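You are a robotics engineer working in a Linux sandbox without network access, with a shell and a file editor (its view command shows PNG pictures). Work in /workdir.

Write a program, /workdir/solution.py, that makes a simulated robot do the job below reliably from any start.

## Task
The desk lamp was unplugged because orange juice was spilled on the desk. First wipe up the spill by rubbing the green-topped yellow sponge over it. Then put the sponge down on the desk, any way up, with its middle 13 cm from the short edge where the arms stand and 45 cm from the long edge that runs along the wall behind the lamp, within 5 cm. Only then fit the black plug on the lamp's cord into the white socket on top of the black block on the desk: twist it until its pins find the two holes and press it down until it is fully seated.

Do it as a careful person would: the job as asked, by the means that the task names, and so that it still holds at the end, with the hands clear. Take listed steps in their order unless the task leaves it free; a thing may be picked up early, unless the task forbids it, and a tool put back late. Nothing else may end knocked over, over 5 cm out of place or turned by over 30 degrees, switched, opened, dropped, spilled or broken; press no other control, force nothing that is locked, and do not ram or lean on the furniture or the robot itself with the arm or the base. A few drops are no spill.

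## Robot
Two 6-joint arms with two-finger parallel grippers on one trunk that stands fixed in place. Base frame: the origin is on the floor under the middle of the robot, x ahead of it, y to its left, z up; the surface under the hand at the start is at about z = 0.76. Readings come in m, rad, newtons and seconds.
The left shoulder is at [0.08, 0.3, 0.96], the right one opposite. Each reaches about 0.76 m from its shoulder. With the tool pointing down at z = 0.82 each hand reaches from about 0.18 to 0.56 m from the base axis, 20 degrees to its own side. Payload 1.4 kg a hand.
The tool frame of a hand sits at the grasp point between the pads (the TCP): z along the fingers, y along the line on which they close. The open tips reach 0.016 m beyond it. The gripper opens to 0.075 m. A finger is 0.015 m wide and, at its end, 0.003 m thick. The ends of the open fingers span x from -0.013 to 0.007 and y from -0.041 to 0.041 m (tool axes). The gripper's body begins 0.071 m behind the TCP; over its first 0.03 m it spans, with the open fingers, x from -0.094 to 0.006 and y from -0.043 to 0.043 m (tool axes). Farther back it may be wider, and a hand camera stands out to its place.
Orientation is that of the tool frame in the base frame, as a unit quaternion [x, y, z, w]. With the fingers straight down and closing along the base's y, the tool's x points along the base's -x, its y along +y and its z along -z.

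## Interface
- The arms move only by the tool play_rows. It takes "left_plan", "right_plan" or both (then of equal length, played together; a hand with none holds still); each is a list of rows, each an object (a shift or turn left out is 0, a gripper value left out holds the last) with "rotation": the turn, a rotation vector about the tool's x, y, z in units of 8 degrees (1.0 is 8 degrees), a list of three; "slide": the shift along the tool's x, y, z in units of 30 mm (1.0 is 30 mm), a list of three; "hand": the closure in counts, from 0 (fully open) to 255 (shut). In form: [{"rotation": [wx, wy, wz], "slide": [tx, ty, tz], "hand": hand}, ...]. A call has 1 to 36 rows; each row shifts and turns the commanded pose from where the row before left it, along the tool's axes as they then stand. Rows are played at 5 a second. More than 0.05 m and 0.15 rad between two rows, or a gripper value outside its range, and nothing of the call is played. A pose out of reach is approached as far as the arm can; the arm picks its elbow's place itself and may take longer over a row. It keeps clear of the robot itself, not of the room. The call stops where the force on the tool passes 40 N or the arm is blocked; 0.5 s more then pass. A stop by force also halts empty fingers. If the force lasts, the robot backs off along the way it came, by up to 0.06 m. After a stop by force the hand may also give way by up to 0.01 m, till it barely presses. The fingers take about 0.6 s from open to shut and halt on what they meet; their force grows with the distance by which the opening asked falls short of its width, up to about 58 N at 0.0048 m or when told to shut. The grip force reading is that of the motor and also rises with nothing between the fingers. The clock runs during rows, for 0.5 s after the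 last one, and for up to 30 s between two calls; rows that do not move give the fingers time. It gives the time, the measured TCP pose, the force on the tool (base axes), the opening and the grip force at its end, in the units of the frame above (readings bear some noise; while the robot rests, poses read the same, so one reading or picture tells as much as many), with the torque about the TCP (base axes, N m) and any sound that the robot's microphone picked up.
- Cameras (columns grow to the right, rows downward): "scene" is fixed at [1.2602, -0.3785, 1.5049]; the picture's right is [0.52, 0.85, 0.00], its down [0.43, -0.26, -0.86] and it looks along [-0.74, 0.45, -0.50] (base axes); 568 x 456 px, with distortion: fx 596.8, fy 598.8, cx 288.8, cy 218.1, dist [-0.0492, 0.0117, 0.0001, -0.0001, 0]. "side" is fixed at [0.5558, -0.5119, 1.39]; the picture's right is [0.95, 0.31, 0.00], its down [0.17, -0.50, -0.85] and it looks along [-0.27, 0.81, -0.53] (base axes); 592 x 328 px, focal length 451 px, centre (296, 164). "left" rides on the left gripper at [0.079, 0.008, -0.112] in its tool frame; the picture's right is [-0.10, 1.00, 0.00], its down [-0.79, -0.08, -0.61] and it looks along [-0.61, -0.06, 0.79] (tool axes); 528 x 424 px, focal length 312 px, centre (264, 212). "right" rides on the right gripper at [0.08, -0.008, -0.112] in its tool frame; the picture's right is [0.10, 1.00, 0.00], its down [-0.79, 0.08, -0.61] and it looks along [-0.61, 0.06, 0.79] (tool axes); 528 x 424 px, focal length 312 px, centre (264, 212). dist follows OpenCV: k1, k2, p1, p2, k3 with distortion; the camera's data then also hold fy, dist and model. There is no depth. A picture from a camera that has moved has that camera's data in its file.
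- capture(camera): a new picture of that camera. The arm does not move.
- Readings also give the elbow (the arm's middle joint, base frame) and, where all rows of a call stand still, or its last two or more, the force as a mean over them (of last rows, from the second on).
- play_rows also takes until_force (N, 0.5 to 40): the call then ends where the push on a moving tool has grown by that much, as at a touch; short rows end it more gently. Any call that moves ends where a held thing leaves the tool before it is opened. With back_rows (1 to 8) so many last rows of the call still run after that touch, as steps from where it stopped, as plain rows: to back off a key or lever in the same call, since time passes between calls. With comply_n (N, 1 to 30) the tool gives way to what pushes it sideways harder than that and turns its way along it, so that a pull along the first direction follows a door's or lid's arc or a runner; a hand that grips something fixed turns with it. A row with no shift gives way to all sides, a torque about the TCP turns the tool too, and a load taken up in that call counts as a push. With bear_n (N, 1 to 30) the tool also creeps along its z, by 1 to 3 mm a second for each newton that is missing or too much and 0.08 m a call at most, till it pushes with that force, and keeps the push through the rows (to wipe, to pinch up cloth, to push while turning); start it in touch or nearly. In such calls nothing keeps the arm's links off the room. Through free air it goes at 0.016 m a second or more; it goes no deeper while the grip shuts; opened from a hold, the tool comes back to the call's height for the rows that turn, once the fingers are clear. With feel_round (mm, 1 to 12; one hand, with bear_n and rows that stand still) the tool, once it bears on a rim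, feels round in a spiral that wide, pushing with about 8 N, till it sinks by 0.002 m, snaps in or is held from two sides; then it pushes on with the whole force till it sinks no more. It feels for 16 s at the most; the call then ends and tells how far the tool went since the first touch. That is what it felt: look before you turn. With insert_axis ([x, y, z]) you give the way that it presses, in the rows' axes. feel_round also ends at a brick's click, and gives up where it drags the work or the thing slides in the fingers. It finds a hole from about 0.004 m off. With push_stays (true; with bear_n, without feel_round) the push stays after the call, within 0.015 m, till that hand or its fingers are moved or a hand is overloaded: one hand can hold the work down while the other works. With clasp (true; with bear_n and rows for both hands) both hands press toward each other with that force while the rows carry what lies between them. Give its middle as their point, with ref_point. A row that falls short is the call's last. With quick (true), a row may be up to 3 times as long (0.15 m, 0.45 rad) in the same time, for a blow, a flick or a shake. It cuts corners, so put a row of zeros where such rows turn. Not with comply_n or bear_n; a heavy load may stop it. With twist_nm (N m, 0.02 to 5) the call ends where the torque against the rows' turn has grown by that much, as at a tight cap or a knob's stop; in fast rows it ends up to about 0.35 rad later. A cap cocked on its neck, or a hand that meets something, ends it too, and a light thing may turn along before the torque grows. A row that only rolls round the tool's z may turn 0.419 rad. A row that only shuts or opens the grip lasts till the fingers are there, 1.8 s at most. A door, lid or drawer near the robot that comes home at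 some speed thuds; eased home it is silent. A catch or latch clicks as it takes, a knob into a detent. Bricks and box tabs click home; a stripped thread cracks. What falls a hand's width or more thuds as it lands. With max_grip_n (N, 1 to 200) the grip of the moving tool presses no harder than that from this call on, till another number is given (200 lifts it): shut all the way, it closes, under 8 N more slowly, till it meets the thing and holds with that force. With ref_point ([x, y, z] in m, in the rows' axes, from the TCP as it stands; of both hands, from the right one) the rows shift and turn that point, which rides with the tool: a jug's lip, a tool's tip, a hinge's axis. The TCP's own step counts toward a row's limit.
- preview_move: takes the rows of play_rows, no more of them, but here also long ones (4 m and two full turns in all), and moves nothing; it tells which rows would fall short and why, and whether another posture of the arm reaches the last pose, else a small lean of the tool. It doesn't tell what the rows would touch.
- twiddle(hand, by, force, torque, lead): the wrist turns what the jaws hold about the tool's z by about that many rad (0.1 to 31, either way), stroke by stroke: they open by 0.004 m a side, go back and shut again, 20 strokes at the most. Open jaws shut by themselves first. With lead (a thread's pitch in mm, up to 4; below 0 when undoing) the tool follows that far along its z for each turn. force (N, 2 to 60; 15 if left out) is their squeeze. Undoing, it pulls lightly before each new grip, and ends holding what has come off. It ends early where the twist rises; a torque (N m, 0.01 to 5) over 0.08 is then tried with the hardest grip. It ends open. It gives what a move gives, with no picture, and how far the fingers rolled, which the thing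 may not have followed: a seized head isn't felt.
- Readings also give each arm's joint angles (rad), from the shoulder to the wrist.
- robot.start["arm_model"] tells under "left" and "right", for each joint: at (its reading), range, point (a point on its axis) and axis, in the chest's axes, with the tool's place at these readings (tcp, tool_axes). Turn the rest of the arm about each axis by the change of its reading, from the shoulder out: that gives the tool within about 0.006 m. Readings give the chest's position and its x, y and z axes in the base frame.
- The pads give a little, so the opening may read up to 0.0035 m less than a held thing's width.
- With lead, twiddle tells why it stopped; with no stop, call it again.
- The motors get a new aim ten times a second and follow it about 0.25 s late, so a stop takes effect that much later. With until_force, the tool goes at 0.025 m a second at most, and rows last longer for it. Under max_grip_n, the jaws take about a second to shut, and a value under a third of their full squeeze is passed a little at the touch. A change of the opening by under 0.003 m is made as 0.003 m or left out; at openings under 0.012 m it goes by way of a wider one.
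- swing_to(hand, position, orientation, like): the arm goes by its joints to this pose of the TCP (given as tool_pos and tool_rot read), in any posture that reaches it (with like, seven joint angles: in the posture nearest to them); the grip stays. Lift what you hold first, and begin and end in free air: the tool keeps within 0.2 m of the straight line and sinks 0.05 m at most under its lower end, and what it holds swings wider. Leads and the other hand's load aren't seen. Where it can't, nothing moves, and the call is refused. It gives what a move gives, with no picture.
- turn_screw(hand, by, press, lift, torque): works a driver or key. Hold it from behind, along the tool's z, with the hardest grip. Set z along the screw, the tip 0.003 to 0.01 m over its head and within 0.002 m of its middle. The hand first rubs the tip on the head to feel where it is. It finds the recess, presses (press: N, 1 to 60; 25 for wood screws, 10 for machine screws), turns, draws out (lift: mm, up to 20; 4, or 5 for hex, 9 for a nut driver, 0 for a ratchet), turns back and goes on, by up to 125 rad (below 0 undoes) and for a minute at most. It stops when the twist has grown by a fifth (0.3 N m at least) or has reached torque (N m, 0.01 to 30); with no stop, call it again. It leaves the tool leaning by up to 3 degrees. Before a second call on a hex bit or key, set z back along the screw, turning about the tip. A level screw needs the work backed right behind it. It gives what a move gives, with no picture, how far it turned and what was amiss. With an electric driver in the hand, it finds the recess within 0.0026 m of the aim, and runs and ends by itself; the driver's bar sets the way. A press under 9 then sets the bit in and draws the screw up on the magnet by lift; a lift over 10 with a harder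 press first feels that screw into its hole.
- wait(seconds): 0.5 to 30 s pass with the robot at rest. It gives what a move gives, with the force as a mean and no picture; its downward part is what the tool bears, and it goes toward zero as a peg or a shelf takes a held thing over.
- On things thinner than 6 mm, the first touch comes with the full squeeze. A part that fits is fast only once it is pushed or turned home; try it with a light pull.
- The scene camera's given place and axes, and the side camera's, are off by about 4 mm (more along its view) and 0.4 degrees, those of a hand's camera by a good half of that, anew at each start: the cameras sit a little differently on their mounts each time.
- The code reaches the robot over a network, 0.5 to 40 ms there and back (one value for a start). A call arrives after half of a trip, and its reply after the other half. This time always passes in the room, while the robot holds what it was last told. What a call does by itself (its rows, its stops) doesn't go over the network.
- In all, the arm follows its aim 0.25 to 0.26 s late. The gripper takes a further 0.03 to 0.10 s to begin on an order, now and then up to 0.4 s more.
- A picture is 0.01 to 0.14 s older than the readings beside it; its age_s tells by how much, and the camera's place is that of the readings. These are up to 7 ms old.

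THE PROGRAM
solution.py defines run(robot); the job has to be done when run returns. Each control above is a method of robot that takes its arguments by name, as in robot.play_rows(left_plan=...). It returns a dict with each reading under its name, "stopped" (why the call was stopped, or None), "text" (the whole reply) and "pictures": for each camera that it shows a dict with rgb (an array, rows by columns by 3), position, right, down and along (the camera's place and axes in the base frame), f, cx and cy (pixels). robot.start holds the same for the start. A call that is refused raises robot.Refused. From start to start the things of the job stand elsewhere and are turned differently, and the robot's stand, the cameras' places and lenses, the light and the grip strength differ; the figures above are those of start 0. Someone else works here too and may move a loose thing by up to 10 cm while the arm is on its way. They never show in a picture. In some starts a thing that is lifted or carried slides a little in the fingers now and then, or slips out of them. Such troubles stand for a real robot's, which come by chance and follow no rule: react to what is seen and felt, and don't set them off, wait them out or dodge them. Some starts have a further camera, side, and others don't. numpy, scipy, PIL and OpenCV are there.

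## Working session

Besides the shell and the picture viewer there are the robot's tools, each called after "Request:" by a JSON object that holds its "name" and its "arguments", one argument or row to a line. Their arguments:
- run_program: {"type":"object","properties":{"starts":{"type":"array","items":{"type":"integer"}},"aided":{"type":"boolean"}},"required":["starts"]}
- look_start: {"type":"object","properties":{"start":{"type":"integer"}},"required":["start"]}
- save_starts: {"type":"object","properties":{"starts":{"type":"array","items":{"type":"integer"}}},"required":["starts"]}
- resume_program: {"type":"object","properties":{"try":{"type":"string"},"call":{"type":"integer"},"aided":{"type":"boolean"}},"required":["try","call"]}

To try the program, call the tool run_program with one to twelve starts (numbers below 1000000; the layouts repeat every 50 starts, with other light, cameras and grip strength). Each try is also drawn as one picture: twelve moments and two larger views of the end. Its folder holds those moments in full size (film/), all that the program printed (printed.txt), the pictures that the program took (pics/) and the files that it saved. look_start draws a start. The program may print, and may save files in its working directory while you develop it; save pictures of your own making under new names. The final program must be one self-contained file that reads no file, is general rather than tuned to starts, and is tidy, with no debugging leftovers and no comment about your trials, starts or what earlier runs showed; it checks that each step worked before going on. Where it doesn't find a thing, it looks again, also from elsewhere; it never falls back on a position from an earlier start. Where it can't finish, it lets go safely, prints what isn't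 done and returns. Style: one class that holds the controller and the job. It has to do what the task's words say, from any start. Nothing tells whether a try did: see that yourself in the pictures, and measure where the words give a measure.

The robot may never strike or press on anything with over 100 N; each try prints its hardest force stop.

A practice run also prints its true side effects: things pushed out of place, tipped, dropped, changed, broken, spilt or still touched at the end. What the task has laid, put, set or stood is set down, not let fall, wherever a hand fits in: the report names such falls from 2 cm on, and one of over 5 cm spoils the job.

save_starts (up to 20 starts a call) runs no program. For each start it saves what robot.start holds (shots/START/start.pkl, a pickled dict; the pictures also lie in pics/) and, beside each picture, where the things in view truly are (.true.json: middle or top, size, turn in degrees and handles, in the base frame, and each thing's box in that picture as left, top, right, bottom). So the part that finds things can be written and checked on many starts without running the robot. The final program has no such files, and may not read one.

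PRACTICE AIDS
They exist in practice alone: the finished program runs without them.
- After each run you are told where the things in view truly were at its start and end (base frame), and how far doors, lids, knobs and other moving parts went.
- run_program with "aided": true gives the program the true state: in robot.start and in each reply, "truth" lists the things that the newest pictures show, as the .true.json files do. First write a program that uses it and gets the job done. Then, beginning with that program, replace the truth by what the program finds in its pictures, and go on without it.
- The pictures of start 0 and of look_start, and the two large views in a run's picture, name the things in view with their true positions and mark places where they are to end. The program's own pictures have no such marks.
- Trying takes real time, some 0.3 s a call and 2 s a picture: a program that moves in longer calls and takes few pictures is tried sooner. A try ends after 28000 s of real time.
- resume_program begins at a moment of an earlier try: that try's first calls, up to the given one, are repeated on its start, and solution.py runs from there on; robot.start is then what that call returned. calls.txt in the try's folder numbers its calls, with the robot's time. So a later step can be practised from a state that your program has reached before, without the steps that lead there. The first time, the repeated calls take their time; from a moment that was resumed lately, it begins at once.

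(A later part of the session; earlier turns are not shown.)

```bash
cd /workdir && cat src/r_plug.py src/s_fit.py src/t_job.py
```

```text
    # --------------------------------------------------------- finding the plug

    def measure_plug(self, guess, floor):
        """Picture a place from several sides and fit the plug that rests there; None if there is none."""
        views, raised, plug = [], floor > DESK_Z, None
        for swing, lean, height in ((-40, 20, 0.92), (40, 20, 0.92), (0, 45, 0.9), (-35, 50, 0.89), (35, 50, 0.89)):
            views += filter(None, [self.look_from(guess, swing, lean, height + 0.02 * raised)])
            if len(views) < 2:
                continue
            if not raised:
                points = level_grid([guess[0], guess[1], floor], 0.05, 0.003)
                guess = plug_candidates([*map(self.over_desk, views)], points, self.room_distance(points + 0.02 * UP) > 0.004, 1)[0][0]
            starts = search_plug(views, guess, 0.036 if raised else 0.015, floor) + [plug] * (plug is not None)
            fits = [fit_plug(views, start, [0.01] * 3 + [0.3] * 3 + [0.0004], play=0.0012) for start in starts]
            plug = max(fits, key=lambda fit: fit.match)
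            roll_plug(views, plug, lambda pins: -abs(pins[:, 2]))
            resting = abs(plug.face[2] - floor - rest_height(plug.axes)) < 0.008
            if len(views) >= 3 and (plug.match < 0.42 or plug.match > 0.62 and plug.sure > 0.4 and resting):
                break
        if len(views) < 2 or plug.match < 0.5:
            return None
        plug.cord = trace_cord(views, plug, self.desk_axes()[0])
        return plug

    def over_desk(self, view):
        """The part of a view that has the desk behind it, and not the socket."""
        along, across = self.desk_axes()
        pixels = np.moveaxis(np.indices(view.clear.shape)[::-1], 0, -1)[::4, ::4] + 1.5
        points = on_plane(view, pixels, DESK_Z) - self.corner
        keep = (points @ along > 0.003) & (points @ across < -0.003)
        for z in (DESK_Z, SOCKET_Z - 0.01):
            keep &= self.block_distance(on_plane(view, pixels, z)) > 0.002
        return Record(**{**vars(view), "clear": view.clear * cv2.resize(keep.astype(np.float32), view.clear.shape[::-1])})

    def plug_spots(self, views):
        """Places on the desk where the views show something like the plug, best first."""
        along, across = self.desk_axes()
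        points = level_grid(self.corner + 0.3 * (along - across), 0.29, 0.004, self.desk_azimuth)
        allowed = (self.room_distance(points + 0.02 * UP) > 0.004) & (np.linalg.norm(points - self.socket, axis=-1) < 0.36)
        spots = plug_candidates([self.over_desk(view) for view in views], points, allowed, 5)
        spots = [(spot, value + 0.15 * search_plug(views[:1], spot, 0.015, DESK_Z)[0].score) for spot, value in spots]
        return sorted(spots, key=lambda spot: -spot[1])

    def plug_guesses(self):
        """Places where the plug may rest, each with the height of what it rests on."""
        along, across = self.desk_axes()
        if self.plug is not None and self.block_distance(middle_of(self.plug) * [1, 1, 0] + DESK_Z * UP) > 0.01:
            yield np.r_[middle_of(self.plug)[:2], DESK_Z + 0.026], DESK_Z
        for swing, target in ((0, -0.14 * across), (35, -0.04 * across), (-35, -0.2 * across)):
            views = [*filter(None, [self.look_from(self.socket - 0.05 * along + target, swing, 0, 0.99)]), *self.fresh_views()]
            white, weight = gather(views, level_grid(self.socket, 0.036, 0.002, self.desk_azimuth), whiteness)
            if white.sum() < 0.8 * weight.sum() and self.plug is not None:
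                yield self.socket + 0.02 * UP, SOCKET_Z
            for guess, _ in self.plug_spots(views)[:2]:
                yield guess, DESK_Z

    def find_plug(self):
        for guess, floor in self.plug_guesses():
            plug = self.measure_plug(guess, floor)
            if plug:
                self.plug = plug
                return plug
        raise GiveUp("the plug was not found")

    def plug_in_socket(self):
        """The plug if it stands in the socket, with the gap that is left under its face; else None."""
        views = [*filter(None, (self.look_from(self.socket + 0.01 * UP, swing, 60, 0.87) for swing in (25, -10)))]
        seen = [*filter(None, (measure_gap(view, self.socket, self.desk_azimuth) for view in views))]
        if not seen:
            return None
        plug = max(seen, key=lambda plug: plug.match)
        plug.gap, plug.faces = np.mean([each.gap for each in seen]), [plug.face] * len(views)
        plug.cord = trace_cord(views, plug, self.desk_axes()[0])
        return plug if plug.match > 0.42 and plug.gap < PIN_LENGTH - 0.003 else None

    # ---------------------------------------------------------- moving the plug

    def refit_plug(self, plug, span):
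        """The plug's pose by one more picture from close by, or None if it is no longer there."""
        view = self.look()
        shifts = [np.zeros(3)] + [span * sign * view.axes[:, k] for k in (0, 1) for sign in (-1, 1)]
        fits = [fit_plug([view], moved_plug(plug, shift), [0.002] * 3 + [0.03] * 3 + [0.0001], expected=plug) for shift in shifts]
        fit = max(fits, key=lambda fit: fit.score)
        if fit.match > 0.4:
            return Record(**{**vars(plug), **vars(fit)})
        body = project(view, plug.face + np.outer(np.linspace(0.004, 0.034, 8), plug.axes[:, 2]))
        return plug if sample(wood_of(view), body).mean() < 0.2 else None

    def take_plug(self, plug, grasp):
        """Close the fingers on the plug; give its pose in the tool's frame, or None."""
        p, axes = tool_at(plug.face, plug.axes, grasp)
        self.travel(p - APPROACH * axes[:, 2], axes, opening=grasp.opening, within=0.004)
        self.lead, back = np.zeros(6), -0.012 * axes[:, 2]
        for short in (0.02, 0.0, 0.0, None):
            plug = self.refit_plug(plug, 0.003)
            if plug is None:
                break
            p, axes = tool_at(plug.face, plug.axes, grasp)
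            if np.linalg.norm((p - self.pose()[0]) @ axes / [0.002, 0.004, 0.003]) < (3 if short is None else 1):
                self.grip(0.0, max_grip_n=200)
                if abs(self.opening() - grasp.width) > 0.005:
                    break
                p, axes = self.pose()
                hold = Record(face=(plug.face - p) @ axes, axes=axes.T @ plug.axes, swell=0.4 * plug.swell)
                return moved_plug(hold, -middle_of(hold) * [0, 1, 0])
            if short is None or not self.approach(p - short * axes[:, 2], axes, [back], 0.002) and self.state["stopped"]:
                break
        self.let_go(grasp.opening)
        return None

    @staticmethod
    def carrying(hold, face, axes):
        """Where the tool has to be for the plug that it holds to have this pose."""
        tool = axes @ hold.axes.T
        return face - tool @ hold.face, tool

    def held(self, hold):
        """The pose of the plug in the hand, in the base frame."""
        p, axes = self.pose()
        return Record(face=p + axes @ hold.face, axes=axes @ hold.axes)

    def carry_plug(self, hold, p, axes):
        """Take the plug to a pose of the tool, no higher than need be; tell whether it is still in the hand."""
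        arrived = self.travel(p, axes, DESK_Z + 0.06, PLUG_BALLS, step=0.02) and self.rest(1)
        self.plug = self.held(hold)
        return arrived and self.holding()

    def inspect_plug(self, hold, rolls):
        """Measure how the plug sits in the hand, with the bare desk behind it; None if it is lost."""
        along, across = self.desk_axes()
        p = self.socket - 0.06 * along - 0.13 * across + 0.03 * UP
        leans = np.radians(np.arange(0, 61, 5))
        axes = leaning(self.radial(p), leans)
        axes = axes[np.minimum(self.margin(p, axes), 0.2).argmax()]
        if not self.carry_plug(hold, p, axes):
            return None
        view = self.look()
        return Record(**vars(fit_held_plug([view], hold, rolls)), view=view)

    def set_plug_down(self, hold, p, axes):
        """Lower the held plug onto the desk, with the tool at this pose; tell whether it is still in the hand."""
        if self.carry_plug(hold, p + 0.015 * UP, axes):
            self.lead = np.zeros(6)
            self.approach(p + 0.004 * UP, axes, [0.011 * UP], 0.003)
            self.follow([(self.aim[self.side][0] - 0.006 * UP, self.aim[self.side][1])] * 2, 0.004)
            self.plug = self.held(hold)
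        return self.holding()

    def regrip(self, hold, stand, grasp):
        """Stand the plug up and loosen the fingers, so that its cord turns it in them; give its likely new seat, or None."""
        if not self.set_plug_down(hold, *tool_at(stand.face, stand.axes, grasp)):
            return None
        self.bear(np.zeros(3), -UP)
        self.play([self.aim[self.side]], grasp.width + 0.008)
        self.grip(0.0)
        seat = Record(face=-grasp.p @ grasp.axes, axes=grasp.axes.T, swell=hold.swell)
        return seat if abs(self.opening() - grasp.width) < 0.005 else None

    # --------------------------------------------------------- fitting the plug

    def hover(self, hold, holes, axes, height, within):
        """Hold the plug with its pins so high above the holes, coming from above."""
        aside = 0.008 * heading(self.radial(holes) - np.pi / 2)
        p, tool = self.carrying(hold, holes + (PIN_LENGTH + height) * UP, axes)
        return self.approach(p, tool, [0.015 * UP, 0.015 * UP + aside, 0.015 * UP], within)

    def sight(self, hold):
        """Picture the held plug over the socket; give its seat in the hand and the middle of the socket."""
        view = self.look()
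        seen = fit_held_plug([view], hold, [0.0])
        if np.linalg.norm(tips_of(seen) - tips_of(hold)) > 0.0035 and seen.match > 0.4:
            hold = seen
        self.plug = self.held(hold)
        socket = view.p[2] > SOCKET_Z + 0.03 and track_socket(mask_plug(view, self.plug.face, self.plug.axes), self.socket, self.desk_azimuth)
        return hold, socket.middle if socket and np.linalg.norm(socket.middle - self.socket) < 0.007 else self.socket

    def twist_down(self, hold, force, twist):
        """Bear straight down on the plug, and twist it to and fro."""
        (p, axes), point = self.read_pose(), middle_of(hold)
        turns = [rot(UP * twist * share) @ axes for share in (0, 1, -1, 1, -1, 0, 0)]
        return self.follow([self.bearing((p + (axes - turned) @ point, turned), point, -force * UP) for turned in turns], 0.015, 0.05)

    def seek_holes(self, hold, axes):
        """Set the pins down on the socket, here and there, until they sink in; give the plug's seat in the hand, or None."""
        self.lead, plate = np.zeros(6), -1.0
        if not self.carry_plug(hold, *self.carrying(hold, self.socket + 0.045 * UP, axes)):
            return None
        self.hover(hold, self.socket, axes, 0.012, 0.002)
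        hold, holes = self.sight(hold)
        frame = rot(UP * azimuth_of(self.pose()[1][:, 2]))
        for along, across, turn in SEARCH_PATTERN:
            if self.state["stopped"] or not self.holding():
                return None
            if not self.hover(hold, holes + frame @ [along, across, 0.0], rot(UP * turn) @ axes, 0.005, 0.001):
                continue
            self.follow([(self.aim[self.side][0] - 0.0075 * UP, self.aim[self.side][1])] * 2, 0.004)
            self.twist_down(hold, 6.0, 0.08)
            level = tips_of(self.held(hold))[2] - holes[2]
            if level < max(-0.0035, plate - 0.0015):
                self.twist_down(hold, 12.0, 0.04)
            plate = max(plate, level)
            self.bear(middle_of(hold), -2.0 * UP)
            hold, _ = self.sight(hold)
            off = tips_of(self.plug) - holes
            if self.holding() and off[2] < -0.004 and np.linalg.norm(off[:2]) < 0.02:
                return hold
        return None

    def press_home(self, hold, forces):
        """Press the plug down, harder with each stroke, until it snaps in."""
        for force in forces:
            self.bear(middle_of(hold), -force * UP, *[3] * (force > 20), quick=force > 20)
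            if "snap" in self.state["text"] or not self.holding():
                break

    def improve_hold(self, plug, hold, grasp):
        """Measure how the plug sits in the hand, and regrip it while that gives a better hold for the socket; None if it is lost."""
        hold = self.inspect_plug(hold, NEAR_ROLLS)
        for _ in range(3):
            merit = hold and self.socket_attitude(as_grasps(hold, grasp))[0]
            if hold is None or merit > 0.4:
                break
            grasps = all_round(as_grasps(hold, grasp))
            merits, stands = self.regrip_merit(plug, grasps, self.fitting_merit(grasps))
            if merits.max() < max(merit, -0.8):
                break
            plug, grasp = stands[merits.argmax()], pick(grasps, merits.argmax())
            expected = self.regrip(hold, plug, grasp)
            hold = expected and self.inspect_plug(expected, ALL_ROLLS)
            if hold:
                plug = moved_plug(plug, 0.0, UP * rotvec(expected.axes.T @ hold.axes)[2])
        return hold

    def fit_held(self, hold, grasp):
        """Put the plug that is in the hand into the socket; tell whether its pins went in."""
        for attempt in range(2):
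            hold = self.inspect_plug(hold, ALL_ROLLS) if attempt else hold
            merit, axes = self.socket_attitude(as_grasps(hold, grasp)) if hold else (-1.0, None)
            seated = merit > -0.5 and self.seek_holes(hold, axes)
            if seated:
                self.press_home(seated, PRESSES if grasp.deep else ())
            if seated or merit <= -0.5 or not self.holding():
                break
        return bool(seated)

    def leave_plug(self, grasp):
        self.let_go(grasp.opening + 0.008, self.way_off(self.pose()[1]))

    def press_again(self, plug, lean):
        """Take the plug that stands in the socket by its neck and press it home."""
        grasps = plug_grasps(NECK_LEANS, (), 10)
        aside = abs(wrap(azimuth_of((plug.axes @ grasps.axes)[..., 1]) - np.pi / 2 - self.radial(self.socket)))
        grasp = pick(grasps, (self.pick_merit(plug, grasps) - 0.2 * aside - 0.2 * abs(grasps.lean - lean)).argmax())
        hold = self.take_plug(plug, grasp)
        if hold:
            self.twist_down(hold, 12.0, 0.03)
            self.press_home(hold, PRESSES)
            self.leave_plug(grasp)

    def bring_plug(self, grasps, fitting):
        """Take the plug to the socket, or else to a pose from which that is easier."""
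        plug = self.find_plug()
        regripped = self.regrip_merit(plug, grasps, fitting)[0].reshape(-1, 72).max(1).repeat(72)
        fitting = np.maximum(fitting, regripped - 0.1)
        best, merit = self.plan_plug(plug, grasps, fitting)
        grasp, place = pick(grasps, best), None
        if merit < 0.3:
            shift = self.plan_shift(self.better_places(plug, grasps, fitting), *self.shift_holds(plug))
            if shift[0] > merit + 0.15:
                merit, grasp, place = shift
        if merit < -1.5:
            raise GiveUp("the plug lies where the hand cannot take it")
        hold = self.take_plug(plug, grasp)
        if hold is None:
            return
        if place is None:
            hold = self.improve_hold(plug, hold, grasp)
            if hold is None or self.fit_held(hold, grasp) or not self.holding():
                return self.leave_plug(grasp)
            place = self.plan_shift(self.better_places(plug, grasps, fitting), as_grasps(hold, grasp), np.ones(1))[2]
        self.places_tried.append(place)
        self.set_plug_down(hold, *self.carrying(hold, place.face, place.axes))
        self.let_go(grasp.opening)

    def plug_in(self):
        """Fit the plug into the socket, until the pictures show no gap under it."""
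        grasps = plug_grasps(NECK_LEANS[NECK_LEANS <= 85], range(25, 71, 5), 5)
        fitting = self.fitting_merit(grasps)
        if fitting.max() < -0.2:
            raise GiveUp("the socket is out of reach")
        entered, leans = None, cycle((0.7, 0.5, 0.9))
        for _ in range(14):
            if entered:
                self.press_again(entered, next(leans))
            else:
                self.bring_plug(grasps, fitting)
            entered = np.linalg.norm((self.plug.face - self.socket)[:2]) < 0.05 and self.plug_in_socket()
            if entered and entered.gap < 0.002:
                return
        raise GiveUp("the plug is not fully seated" if entered else "the plug is not in the socket")

    # --------------------------------------------------------------- whole job

    def survey(self):
        """Find the socket, which also calibrates the arm, and then the other things of the job."""
        views = list(self.first_views.values())
        sponge = sponge_candidates(views)[0][0]
        sockets = sorted((place for place, _ in socket_candidates(views)), key=lambda place: np.linalg.norm(place - sponge) > 0.45)
        self.choose_arm(sockets[0])
        self.find_socket(sockets)
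        self.find_sponge(sponge)
        self.find_corner()
        self.map_desk()
        self.plug_home = middle_of(self.find_plug())

    def withdraw(self):
        """Lower whatever is still in the hand until it rests, let go of it, and draw the arm back."""
        if self.holding():
            p, axes = self.pose()
            self.move(np.r_[p[:2], DESK_Z + 0.02], axes, step=0.005, until_force=8)
        if self.shut:
            self.let_go()
        self.park()

    def run(self):
        steps = [("look the desk over", self.survey), ("wipe up the spill and put the sponge away", self.clean_up),
                 ("fit the plug", self.plug_in)]
        try:
            while steps:
                steps[0][1]()
                steps.pop(0)
            print("The job is done.")
        except (GiveUp, self.robot.Refused) as trouble:
            print(f"Not done: {'; '.join(name for name, _ in steps)} ({trouble}).")
        self.withdraw()
```

```bash
cd /workdir && cat src/a_head.py src/m_arm.py
```

```text
"""Wipe up the spill, put the sponge away, and plug the desk lamp in."""

from itertools import combinations, cycle, product
from types import SimpleNamespace as Record

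import cv2
import numpy as np
from scipy.ndimage import gaussian_filter1d, maximum_filter1d, minimum_filter1d
from scipy.optimize import least_squares
from scipy.spatial import cKDTree
from scipy.spatial.transform import Rotation

UP = np.array([0.0, 0.0, 1.0])
DESK_Z, SAFE_Z = 0.76, 0.9
GOAL_FROM_SHORT_EDGE, GOAL_FROM_LONG_EDGE = 0.13, 0.45

# The arm: link lengths, and the grasp point as seen from the wrist's yaw axis.
SHOULDER_OUT, UPPER_ARM, FOREARM, FOREARM_KINK, WRIST_LINK = 0.02, 0.264, 0.2522, 0.2402, 0.074
WRIST_TO_TCP = np.array([0.044, 0.0, 0.1663])
WRIST_RADIUS = 0.07
# How far ahead the robot's trunk and its stand reach, and the stand's top.
TRUNK_FRONT, STAND_FRONT, STAND_TOP = 0.125, 0.168, 0.875
SIDES = {"left": 1.0, "right": -1.0}
JOINTS = [0, 1, 3, 4, 5, 6]
JOINT_STIFFNESS = np.array([80.0, 80.0, 80.0, 10.0, 10.0, 10.0])

# The hand, in tool axes: the corners of a finger, with y counted outward from its pad.
FULL_OPENING = 0.075
FINGER = np.array([[0.006, 0.0, 0.016], [-0.004, 0.0, 0.016], [0.006, 0.003, 0.016], [-0.004, 0.003, 0.016],
                   [-0.094, 0.0, -0.071], [-0.094, 0.012, -0.071], [0.006, 0.0, -0.071],
                   [0.006, 0.023, -0.04], [0.006, 0.027, -0.062]])
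FINGERTIPS = np.array([[0.0055, 0.04, 0.0155], [0.0055, -0.04, 0.0155]])
# Balls (x, y, z, radius) that cover a finger, and the rest of the hand with its camera.
FINGER_BALLS = np.array([[0.001, 0.0015, 0.012, 0.004], [0.0, 0.004, -0.008, 0.007], [-0.004, 0.009, -0.025, 0.01],
                         [-0.007, 0.012, -0.042, 0.013], [-0.008, 0.013, -0.062, 0.015], [-0.025, 0.003, -0.012, 0.005],
                         [-0.05, 0.005, -0.036, 0.007], [-0.085, 0.006, -0.068, 0.009]])
HAND_BALLS = np.array([[x, y, -0.091, 0.021] for x in (-0.074, -0.044, -0.014) for y in (-0.028, 0.0, 0.028)]
                      + [[-0.044, 0.0, -0.13, 0.04], [-0.044, 0.0, -0.17, 0.045], [0.04, 0.0, -0.125, 0.016],
                         [0.079, -0.015, -0.112, 0.02], [0.079, 0.015, -0.112, 0.02]])
SPONGE_BALLS, PLUG_BALLS = np.array([[0.0, 0.0, 0.005, 0.03]]), np.array([[0.0, 0.0, 0.005, 0.05]])
PINCH_POINT = np.array([-0.002, 0.0, 0.005])
GAZE = np.array([-0.33, 0.0, 0.944])

# The things of the job, as made.
SPONGE_GRIP, APPROACH = 12.0, 0.04
WOOD_CHROMA = np.array([0.39, -0.48])
SPONGE_SIZE, SPONGE_ROUNDING = np.array([0.09, 0.06, 0.031]), 0.005
SOCKET_Z, SOCKET_RING, BLOCK_HALF = DESK_Z + 0.045, 0.025, 0.053
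PLATE_HALF, PLATE_ROUNDING = 0.0425, 0.0035
WALL_BEHIND_SOCKET, BULKY_HEIGHT = 0.165, 0.092
LAMP_FROM_SOCKET = np.array([0.26, 0.04, 0.0])
# The plug's outline: distance from its face toward the cord, and radius.
PLUG_PROFILE = np.array([[0, 0], [0, 18], [12, 18], [21, 12.6], [35.5, 11.3], [39, 8.5], [40, 4.5], [40.1, 0]]) / 1000
PLUG_MIDDLE = 0.016
PIN_OFFSET, PIN_LENGTH, PIN_RADIUS = 0.0095, 0.019, 0.0023
PIN_CONTRASTS = np.array([[0.5, 1.2, 0.0], [0.5, 0.0, 0.0], [0.0, -0.1, 1.0]], np.float32)
# Where the pins are set down, likeliest first: steps along and across the camera's view, and a turn of the plug.
SEARCH_STEPS = [(0, 0, 0)] + sorted(product(range(-3, 4), repeat=3), key=lambda steps: np.square(steps) @ [0.7, 1.6, 1.1])
SEARCH_PATTERN = np.array(SEARCH_STEPS[:46]) * [0.0025, 0.002, 0.17]
NECK_LEANS = np.r_[25:60:5, 60:85:2.5, 85:101:5]
# By the tilt at which the plug is let go: the chances that it ends lying to the right, standing, or lying to the left.
ENDINGS = {-90: (1.0, 0.0, 0.0), -55: (0.95, 0.05, 0.0), -25: (0.7, 0.2, 0.1), 0: (0.3, 0.4, 0.3),
           25: (0.1, 0.2, 0.7), 55: (0.0, 0.05, 0.95), 90: (0.0, 0.0, 1.0)}
NEAR_ROLLS, ALL_ROLLS = np.radians([0, -15, 15, -30, 30]), np.radians(range(-90, 90, 15))
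PRESSES = (15.0, 20.0, 26.0, 31.0, 35.0, 38.0)


class GiveUp(Exception):
    """A step of the job cannot be finished."""


def unit(v):
    v = np.asarray(v, float)
    return v / np.maximum(np.linalg.norm(v, axis=-1, keepdims=True), 1e-12)


def limited(v, length):
    return v * min(1.0, length / max(np.linalg.norm(v), 1e-12))


def rot(vector):
    return cv2.Rodrigues(np.asarray(vector, float))[0]


def rotvec(matrix):
    return Rotation.from_matrix(matrix).as_rotvec()


def heading(azimuth):
    return np.stack([np.cos(azimuth), np.sin(azimuth), np.zeros_like(azimuth, float)], -1)


def azimuth_of(v):
    return np.arctan2(v[..., 1], v[..., 0])


def wrap(angle, period=2 * np.pi):
    return (angle + period / 2) % period - period / 2


def leaning(azimuth, lean):
    """Tool axes with the fingers leaning from straight down toward an azimuth."""
    azimuth, lean = np.broadcast_arrays(np.asarray(azimuth, float), lean)
    z = heading(azimuth) * np.sin(lean)[..., None] - UP * np.cos(lean)[..., None]
    y = heading(azimuth + np.pi / 2)
    return np.stack([np.cross(y, z), y, z], -1)


class LampJob:
    """The controller of the two arms, and the job that it does with them."""

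    def __init__(self, robot):
        self.robot = robot
        self.state = robot.start
        self.side = "left"
        self.aim = {side: self.read_pose(side) for side in SIDES}
        pictures = robot.start["pictures"]
        self.gains = {name: white_balance(picture) for name, picture in pictures.items()}
        self.first_views = {name: make_view(picture, self.gains[name]) for name, picture in pictures.items()}
        self.mount = {}
        for side in SIDES:
            (p, axes), view = self.aim[side], self.first_views[side]
            self.mount[side] = axes.T @ (view.p - p), axes.T @ view.axes
            mask_hand(view, (p, axes), self.state[side + "_grip_width"], 12)
        self.joint_error = np.zeros(6)
        self.camera_error = np.zeros(6)
        self.lead = np.zeros(6)
        self.shut = False
        self.views = []
        self.socket = None
        self.desk_azimuth = None
        self.corner = None
        self.bulky = None
        self.sponge = None
        self.plug = None
        self.plug_home = None
        self.places_tried = []

    # -------------------------------------------------------------- kinematics

    def shoulder(self, side=None):
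        point = self.robot.start["arm_model"][side or self.side]["point"][0]
        return np.array([point[0], point[1], 0.0]) + self.robot.start["chest position"]

    def radial(self, p):
        return azimuth_of(p - self.shoulder())

    def forward(self, q):
        """The tool's position and axes at these joint angles."""
        mirror = SIDES[self.side]
        angles = np.array([q[1], q[1] + q[2] - FOREARM_KINK, q[1] + q[2] + q[3]])
        links = np.array([UPPER_ARM, FOREARM, WRIST_LINK])
        swing = rot(UP * -mirror * q[0])
        axes = (swing @ rot([0, angles[2], 0]) @ rot([-mirror * (q[4] - np.pi / 2), 0, 0])
                @ rot(UP * -mirror * q[5]))
        wrist = swing @ [SHOULDER_OUT + links @ np.sin(angles), 0, links @ np.cos(angles)]
        return self.shoulder() + wrist + axes @ WRIST_TO_TCP, axes

    def inverse(self, p, axes):
        """Joint angles for tool poses, and how far (rad) they stay from the joints' limits."""
        mirror = SIDES[self.side]
        wrist = p - axes @ WRIST_TO_TCP - self.shoulder()
        swing = azimuth_of(wrist)
        out, across = heading(swing), heading(swing + np.pi / 2)
        x, z = axes[..., 0], axes[..., 2]
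        sideways = np.clip((z * across).sum(-1), -1, 1)
        link = unit(z - sideways[..., None] * across)
        pitch = np.arctan2((link * out).sum(-1), link[..., 2]) % (2 * np.pi)
        r = (wrist * out).sum(-1) - SHOULDER_OUT - WRIST_LINK * np.sin(pitch)
        h = wrist[..., 2] - WRIST_LINK * np.cos(pitch)
        cosine = (r * r + h * h - UPPER_ARM ** 2 - FOREARM ** 2) / (2 * UPPER_ARM * FOREARM)
        bend = np.arccos(np.clip(cosine, -1, 1))
        upper = np.arctan2(r, h) - np.arctan2(FOREARM * np.sin(bend), UPPER_ARM + FOREARM * np.cos(bend))
        unrolled = np.cross(across, link)
        roll = np.arctan2((np.cross(unrolled, x) * z).sum(-1), (unrolled * x).sum(-1))
        elbow = bend + FOREARM_KINK
        q = np.stack([-mirror * swing, upper, elbow, pitch - upper - elbow,
                      np.pi / 2 + mirror * np.arcsin(sideways), -mirror * roll], -1)
        limits = np.array(self.robot.start["arm_model"][self.side]["range"])[JOINTS]
        read = q - self.joint_error
        margin = np.minimum(read - limits[:, 0], limits[:, 1] - read).min(-1)
        return q, np.minimum(margin, np.where(cosine < 1, bend - 0.2, 0.8 - cosine))

    def margin(self, p, axes):
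        """How well the arm reaches tool poses; room between the hand and the robot's body counts like joint travel."""
        x, z = (np.asarray(p)[..., k, None] + axes[..., k, :] @ HAND_BALLS[:, :3].T for k in (0, 2))
        room = np.minimum(x - TRUNK_FRONT, np.maximum(x - STAND_FRONT, z - STAND_TOP)) - HAND_BALLS[:, 3]
        return np.minimum(self.inverse(p, axes)[1], 12.0 * room.min(-1))

    def read_pose(self, side=None):
        side = side or self.side
        return (np.array(self.state[side + "_tool_pos"]),
                Rotation.from_quat(self.state[side + "_tool_rot"]).as_matrix())

    def read_joints(self):
        return np.array(self.state[self.side + "_joint angles"])[JOINTS]

    def displaced(self, p, axes, q, change):
        """Where a pose that belongs to the joint angles q gets to when they change."""
        p0, axes0 = self.forward(q)
        p1, axes1 = self.forward(q + change)
        turn = axes1 @ axes0.T
        return p1 + turn @ (p - p0), turn @ axes

    def pose(self):
        """The calibrated pose of the tool."""
        return self.displaced(*self.read_pose(), self.read_joints(), self.joint_error)

    def as_read(self, p, axes):
        """The pose that the readings show when the tool is truly at this one."""
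        return self.displaced(p, axes, self.inverse(p, axes)[0], -self.joint_error)

    def opening(self):
        return self.state[self.side + "_grip_width"]

    def holding(self):
        return self.shut and self.opening() > 0.015

    def force(self):
        return np.array(self.state[self.side + "_wrist_force"])

    # ------------------------------------------------------------------ motion

    def play(self, poses, opening=None, **options):
        """Lead the commanded pose through these poses; tell whether all rows ran."""
        for first in range(0, len(poses), 36):
            part = poses[first:first + 36]
            rows, (p, axes) = [], self.aim[self.side]
            for p1, axes1 in part:
                rows.append({"slide": (axes.T @ (p1 - p) / 0.03).tolist(),
                             "rotation": (rotvec(axes.T @ axes1) / np.radians(8)).tolist()})
                if opening is not None:
                    rows[-1]["hand"] = int(round(255 * (1 - opening / FULL_OPENING)))
                p, axes = p1, axes1
            self.state = self.robot.play_rows(**{self.side + "_plan": rows}, **options)
            self.aim[self.side] = part[-1]
            self.shut = self.shut if opening is None else opening == 0
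            if self.state["stopped"] or "out of reach" in self.state["text"]:
                self.aim[self.side] = self.read_pose()
                return False
        return True

    @staticmethod
    def line(start, end, step=0.03, turn=0.12):
        """Poses along the straight way from one pose to another."""
        shift, twist = end[0] - start[0], rotvec(end[1] @ start[1].T)
        count = max(1, int(np.ceil(max(np.linalg.norm(shift) / step, np.linalg.norm(twist) / turn))))
        return [(start[0] + shift * k / count, rot(twist * k / count) @ start[1]) for k in range(1, count + 1)]

    def way(self, start, end, step):
        """The straight way, or the way by the joints where that leaves the arm's reach."""
        poses = self.line(start, end, step)
        way = [*map(np.array, zip(start, *poses))]
        q, margin = self.inverse(*way)[0], self.margin(*way)
        if margin.min() > min(margin[0], margin[-1], 0.1) - 0.05:
            return poses
        corners = [self.forward(angles) for angles in np.linspace(q[0], q[-1], len(poses) + 3)[1:-1]]
        corners = [start] + corners + [end]
        return [pose for a, b in zip(corners, corners[1:]) for pose in self.line(a, b, step)]

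    def move(self, p, axes=None, within=None, step=0.03, **options):
        """Go to a pose; with a tolerance, aim off until the soft joints are there."""
        goal = self.as_read(np.asarray(p, float), self.pose()[1] if axes is None else axes)
        if not self.play(self.way(self.aim[self.side], goal, step), **options):
            return False
        return within is None or self.settle(goal, within)

    def settle(self, goal, within):
        for attempt in range(6):
            now, aim = self.read_pose(), self.aim[self.side]
            miss, twist = goal[0] - now[0], rotvec(goal[1] @ now[1].T)
            if np.linalg.norm(miss) < within:
                break
            gain = 1.0 if attempt == 0 else 0.8
            lead = limited(aim[0] + gain * miss - goal[0], 0.025)
            if not self.play(self.line(aim, (goal[0] + lead, rot(gain * twist) @ aim[1]))):
                return False
        return True

    def grip(self, opening, **options):
        self.play([self.aim[self.side]] * 2, opening, **options)

    def rest(self, rows=2):
        return self.play([self.aim[self.side]] * rows)

    def follow(self, corners, step, turn=0.12, **options):
        """Lead the commanded pose along straight lines through these poses."""
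        corners = [self.aim[self.side]] + corners
        return self.play([pose for a, b in zip(corners, corners[1:]) for pose in self.line(a, b, step, turn)], **options)

    def come_to(self, goal, via):
        """Come to a pose of the readings by way of these offsets, aiming off by the lead that the joints need."""
        aim = goal[0] + self.lead[:3], rot(self.lead[3:]) @ goal[1]
        return self.follow([(aim[0] + offset, aim[1]) for offset in via] + [aim, aim], 0.008)

    def learn_lead(self, goal, gain):
        """Add a share of the present miss to the lead: on the same way, the joints' friction leaves the same miss."""
        now = self.read_pose()
        lead = self.lead + gain * np.r_[goal[0] - now[0], rotvec(goal[1] @ now[1].T)]
        self.lead = np.r_[limited(lead[:3], 0.014), limited(lead[3:], 0.06)]

    def approach(self, p, axes, via, within):
        """Come to a pose again and again until the tool is there, or is held off."""
        goal, miss = self.as_read(p, axes), None
        for attempt in range(4):
            if not self.come_to(goal, via):
                return False
            before, miss = miss, goal[0] - self.read_pose()[0]
            if np.linalg.norm(miss) < within or attempt and np.linalg.norm(miss - before) < 0.3 * np.linalg.norm(before):
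                break
            self.learn_lead(goal, 0.7 if attempt else 0.9)
        return True

    def bearing(self, pose, point, force):
        """The pose to command so that, held at this pose, the soft joints put a force on a point of the tool."""
        q = self.inverse(*pose)[0]
        places = np.array([p + axes @ point for p, axes in map(self.forward, q + 1e-4 * np.eye(7, 6))])
        limits = np.array(self.robot.start["arm_model"][self.side]["range"])[JOINTS]
        aim = q + (places[:6] - places[6]) / 1e-4 @ force / JOINT_STIFFNESS
        return self.forward(np.clip(aim, limits[:, 0] + 0.03, limits[:, 1] - 0.03))

    def bear(self, point, force, rows=None, **options):
        """Build a force up, or let it down, on what the tool rests against."""
        ends = [self.inverse(*pose)[0] for pose in (self.aim[self.side], self.bearing(self.read_pose(), point, force))]
        rows = rows or 1 + int(abs(ends[1] - ends[0]).max() / 0.04)
        poses = [self.forward(q) for q in np.linspace(*ends, rows + 1)[1:]]
        scale = 3 if options.get("quick") else 1
        return self.follow(poses + poses[-1:], 0.048 * scale, 0.145 * scale, **options)

    def reachable(self, p, axes):
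        """The pose, leant outward as far as it takes for the arm to reach it."""
        across = heading(self.radial(p) + np.pi / 2)
        options = np.array([rot(-lean * across) @ axes for lean in np.arange(0.0, 0.7, 0.05)])
        return p, options[np.minimum(self.margin(p, options), 0.08).argmax()]

    def overpass(self, ends, height, load):
        """The corners above two poses between which the hand and its load pass the things on the desk."""
        def room(poses):
            return self.clearance(*map(np.array, zip(*poses)), self.opening(), sponge=load is not SPONGE_BALLS,
                                  plug=load is not PLUG_BALLS, load=load).min()

        for rise in np.arange(0.0, 0.1, 0.015):
            over = [self.reachable(np.r_[p[:2], max(p[2], height + rise)], axes) for p, axes in ends]
            if self.bulky is None or room(self.way(*over, 0.02)) > min(0.012, room(over) - 0.002):
                break
        return over

    def travel(self, p, axes, height=SAFE_Z, load=None, within=None, step=0.03, **options):
        """Go up, over and down to a pose, as low as this height and the things on the desk allow."""
        ends = [self.pose(), (p, axes)]
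        near = np.linalg.norm((p - ends[0][0])[:2]) < 0.02 and np.linalg.norm(rotvec(axes @ ends[0][1].T)) < 0.2
        over = [] if near else self.overpass(ends, height, load)
        for corner in [corner for corner, end in zip(over, ends) if corner[0][2] > end[0][2]] + ends[1:]:
            goal = self.as_read(*corner)
            self.play(self.way(self.aim[self.side], goal, step), **options)
            if self.state["stopped"] or np.linalg.norm(self.read_pose()[0] - goal[0]) > 0.04:
                return False
        return within is None or self.settle(goal, within)

    def let_go(self, opening=FULL_OPENING, back=None):
        """Stop pressing, open the fingers, draw them back, and rise."""
        self.bear(np.zeros(3), -UP)
        self.play([self.aim[self.side]] * 3, opening)
        p, axes = self.pose()
        back = p + (-APPROACH * axes[:, 2] if back is None else back)
        self.move(back, axes, step=0.012)
        self.move(np.r_[back[:2], max(back[2], SAFE_Z)], axes)
```

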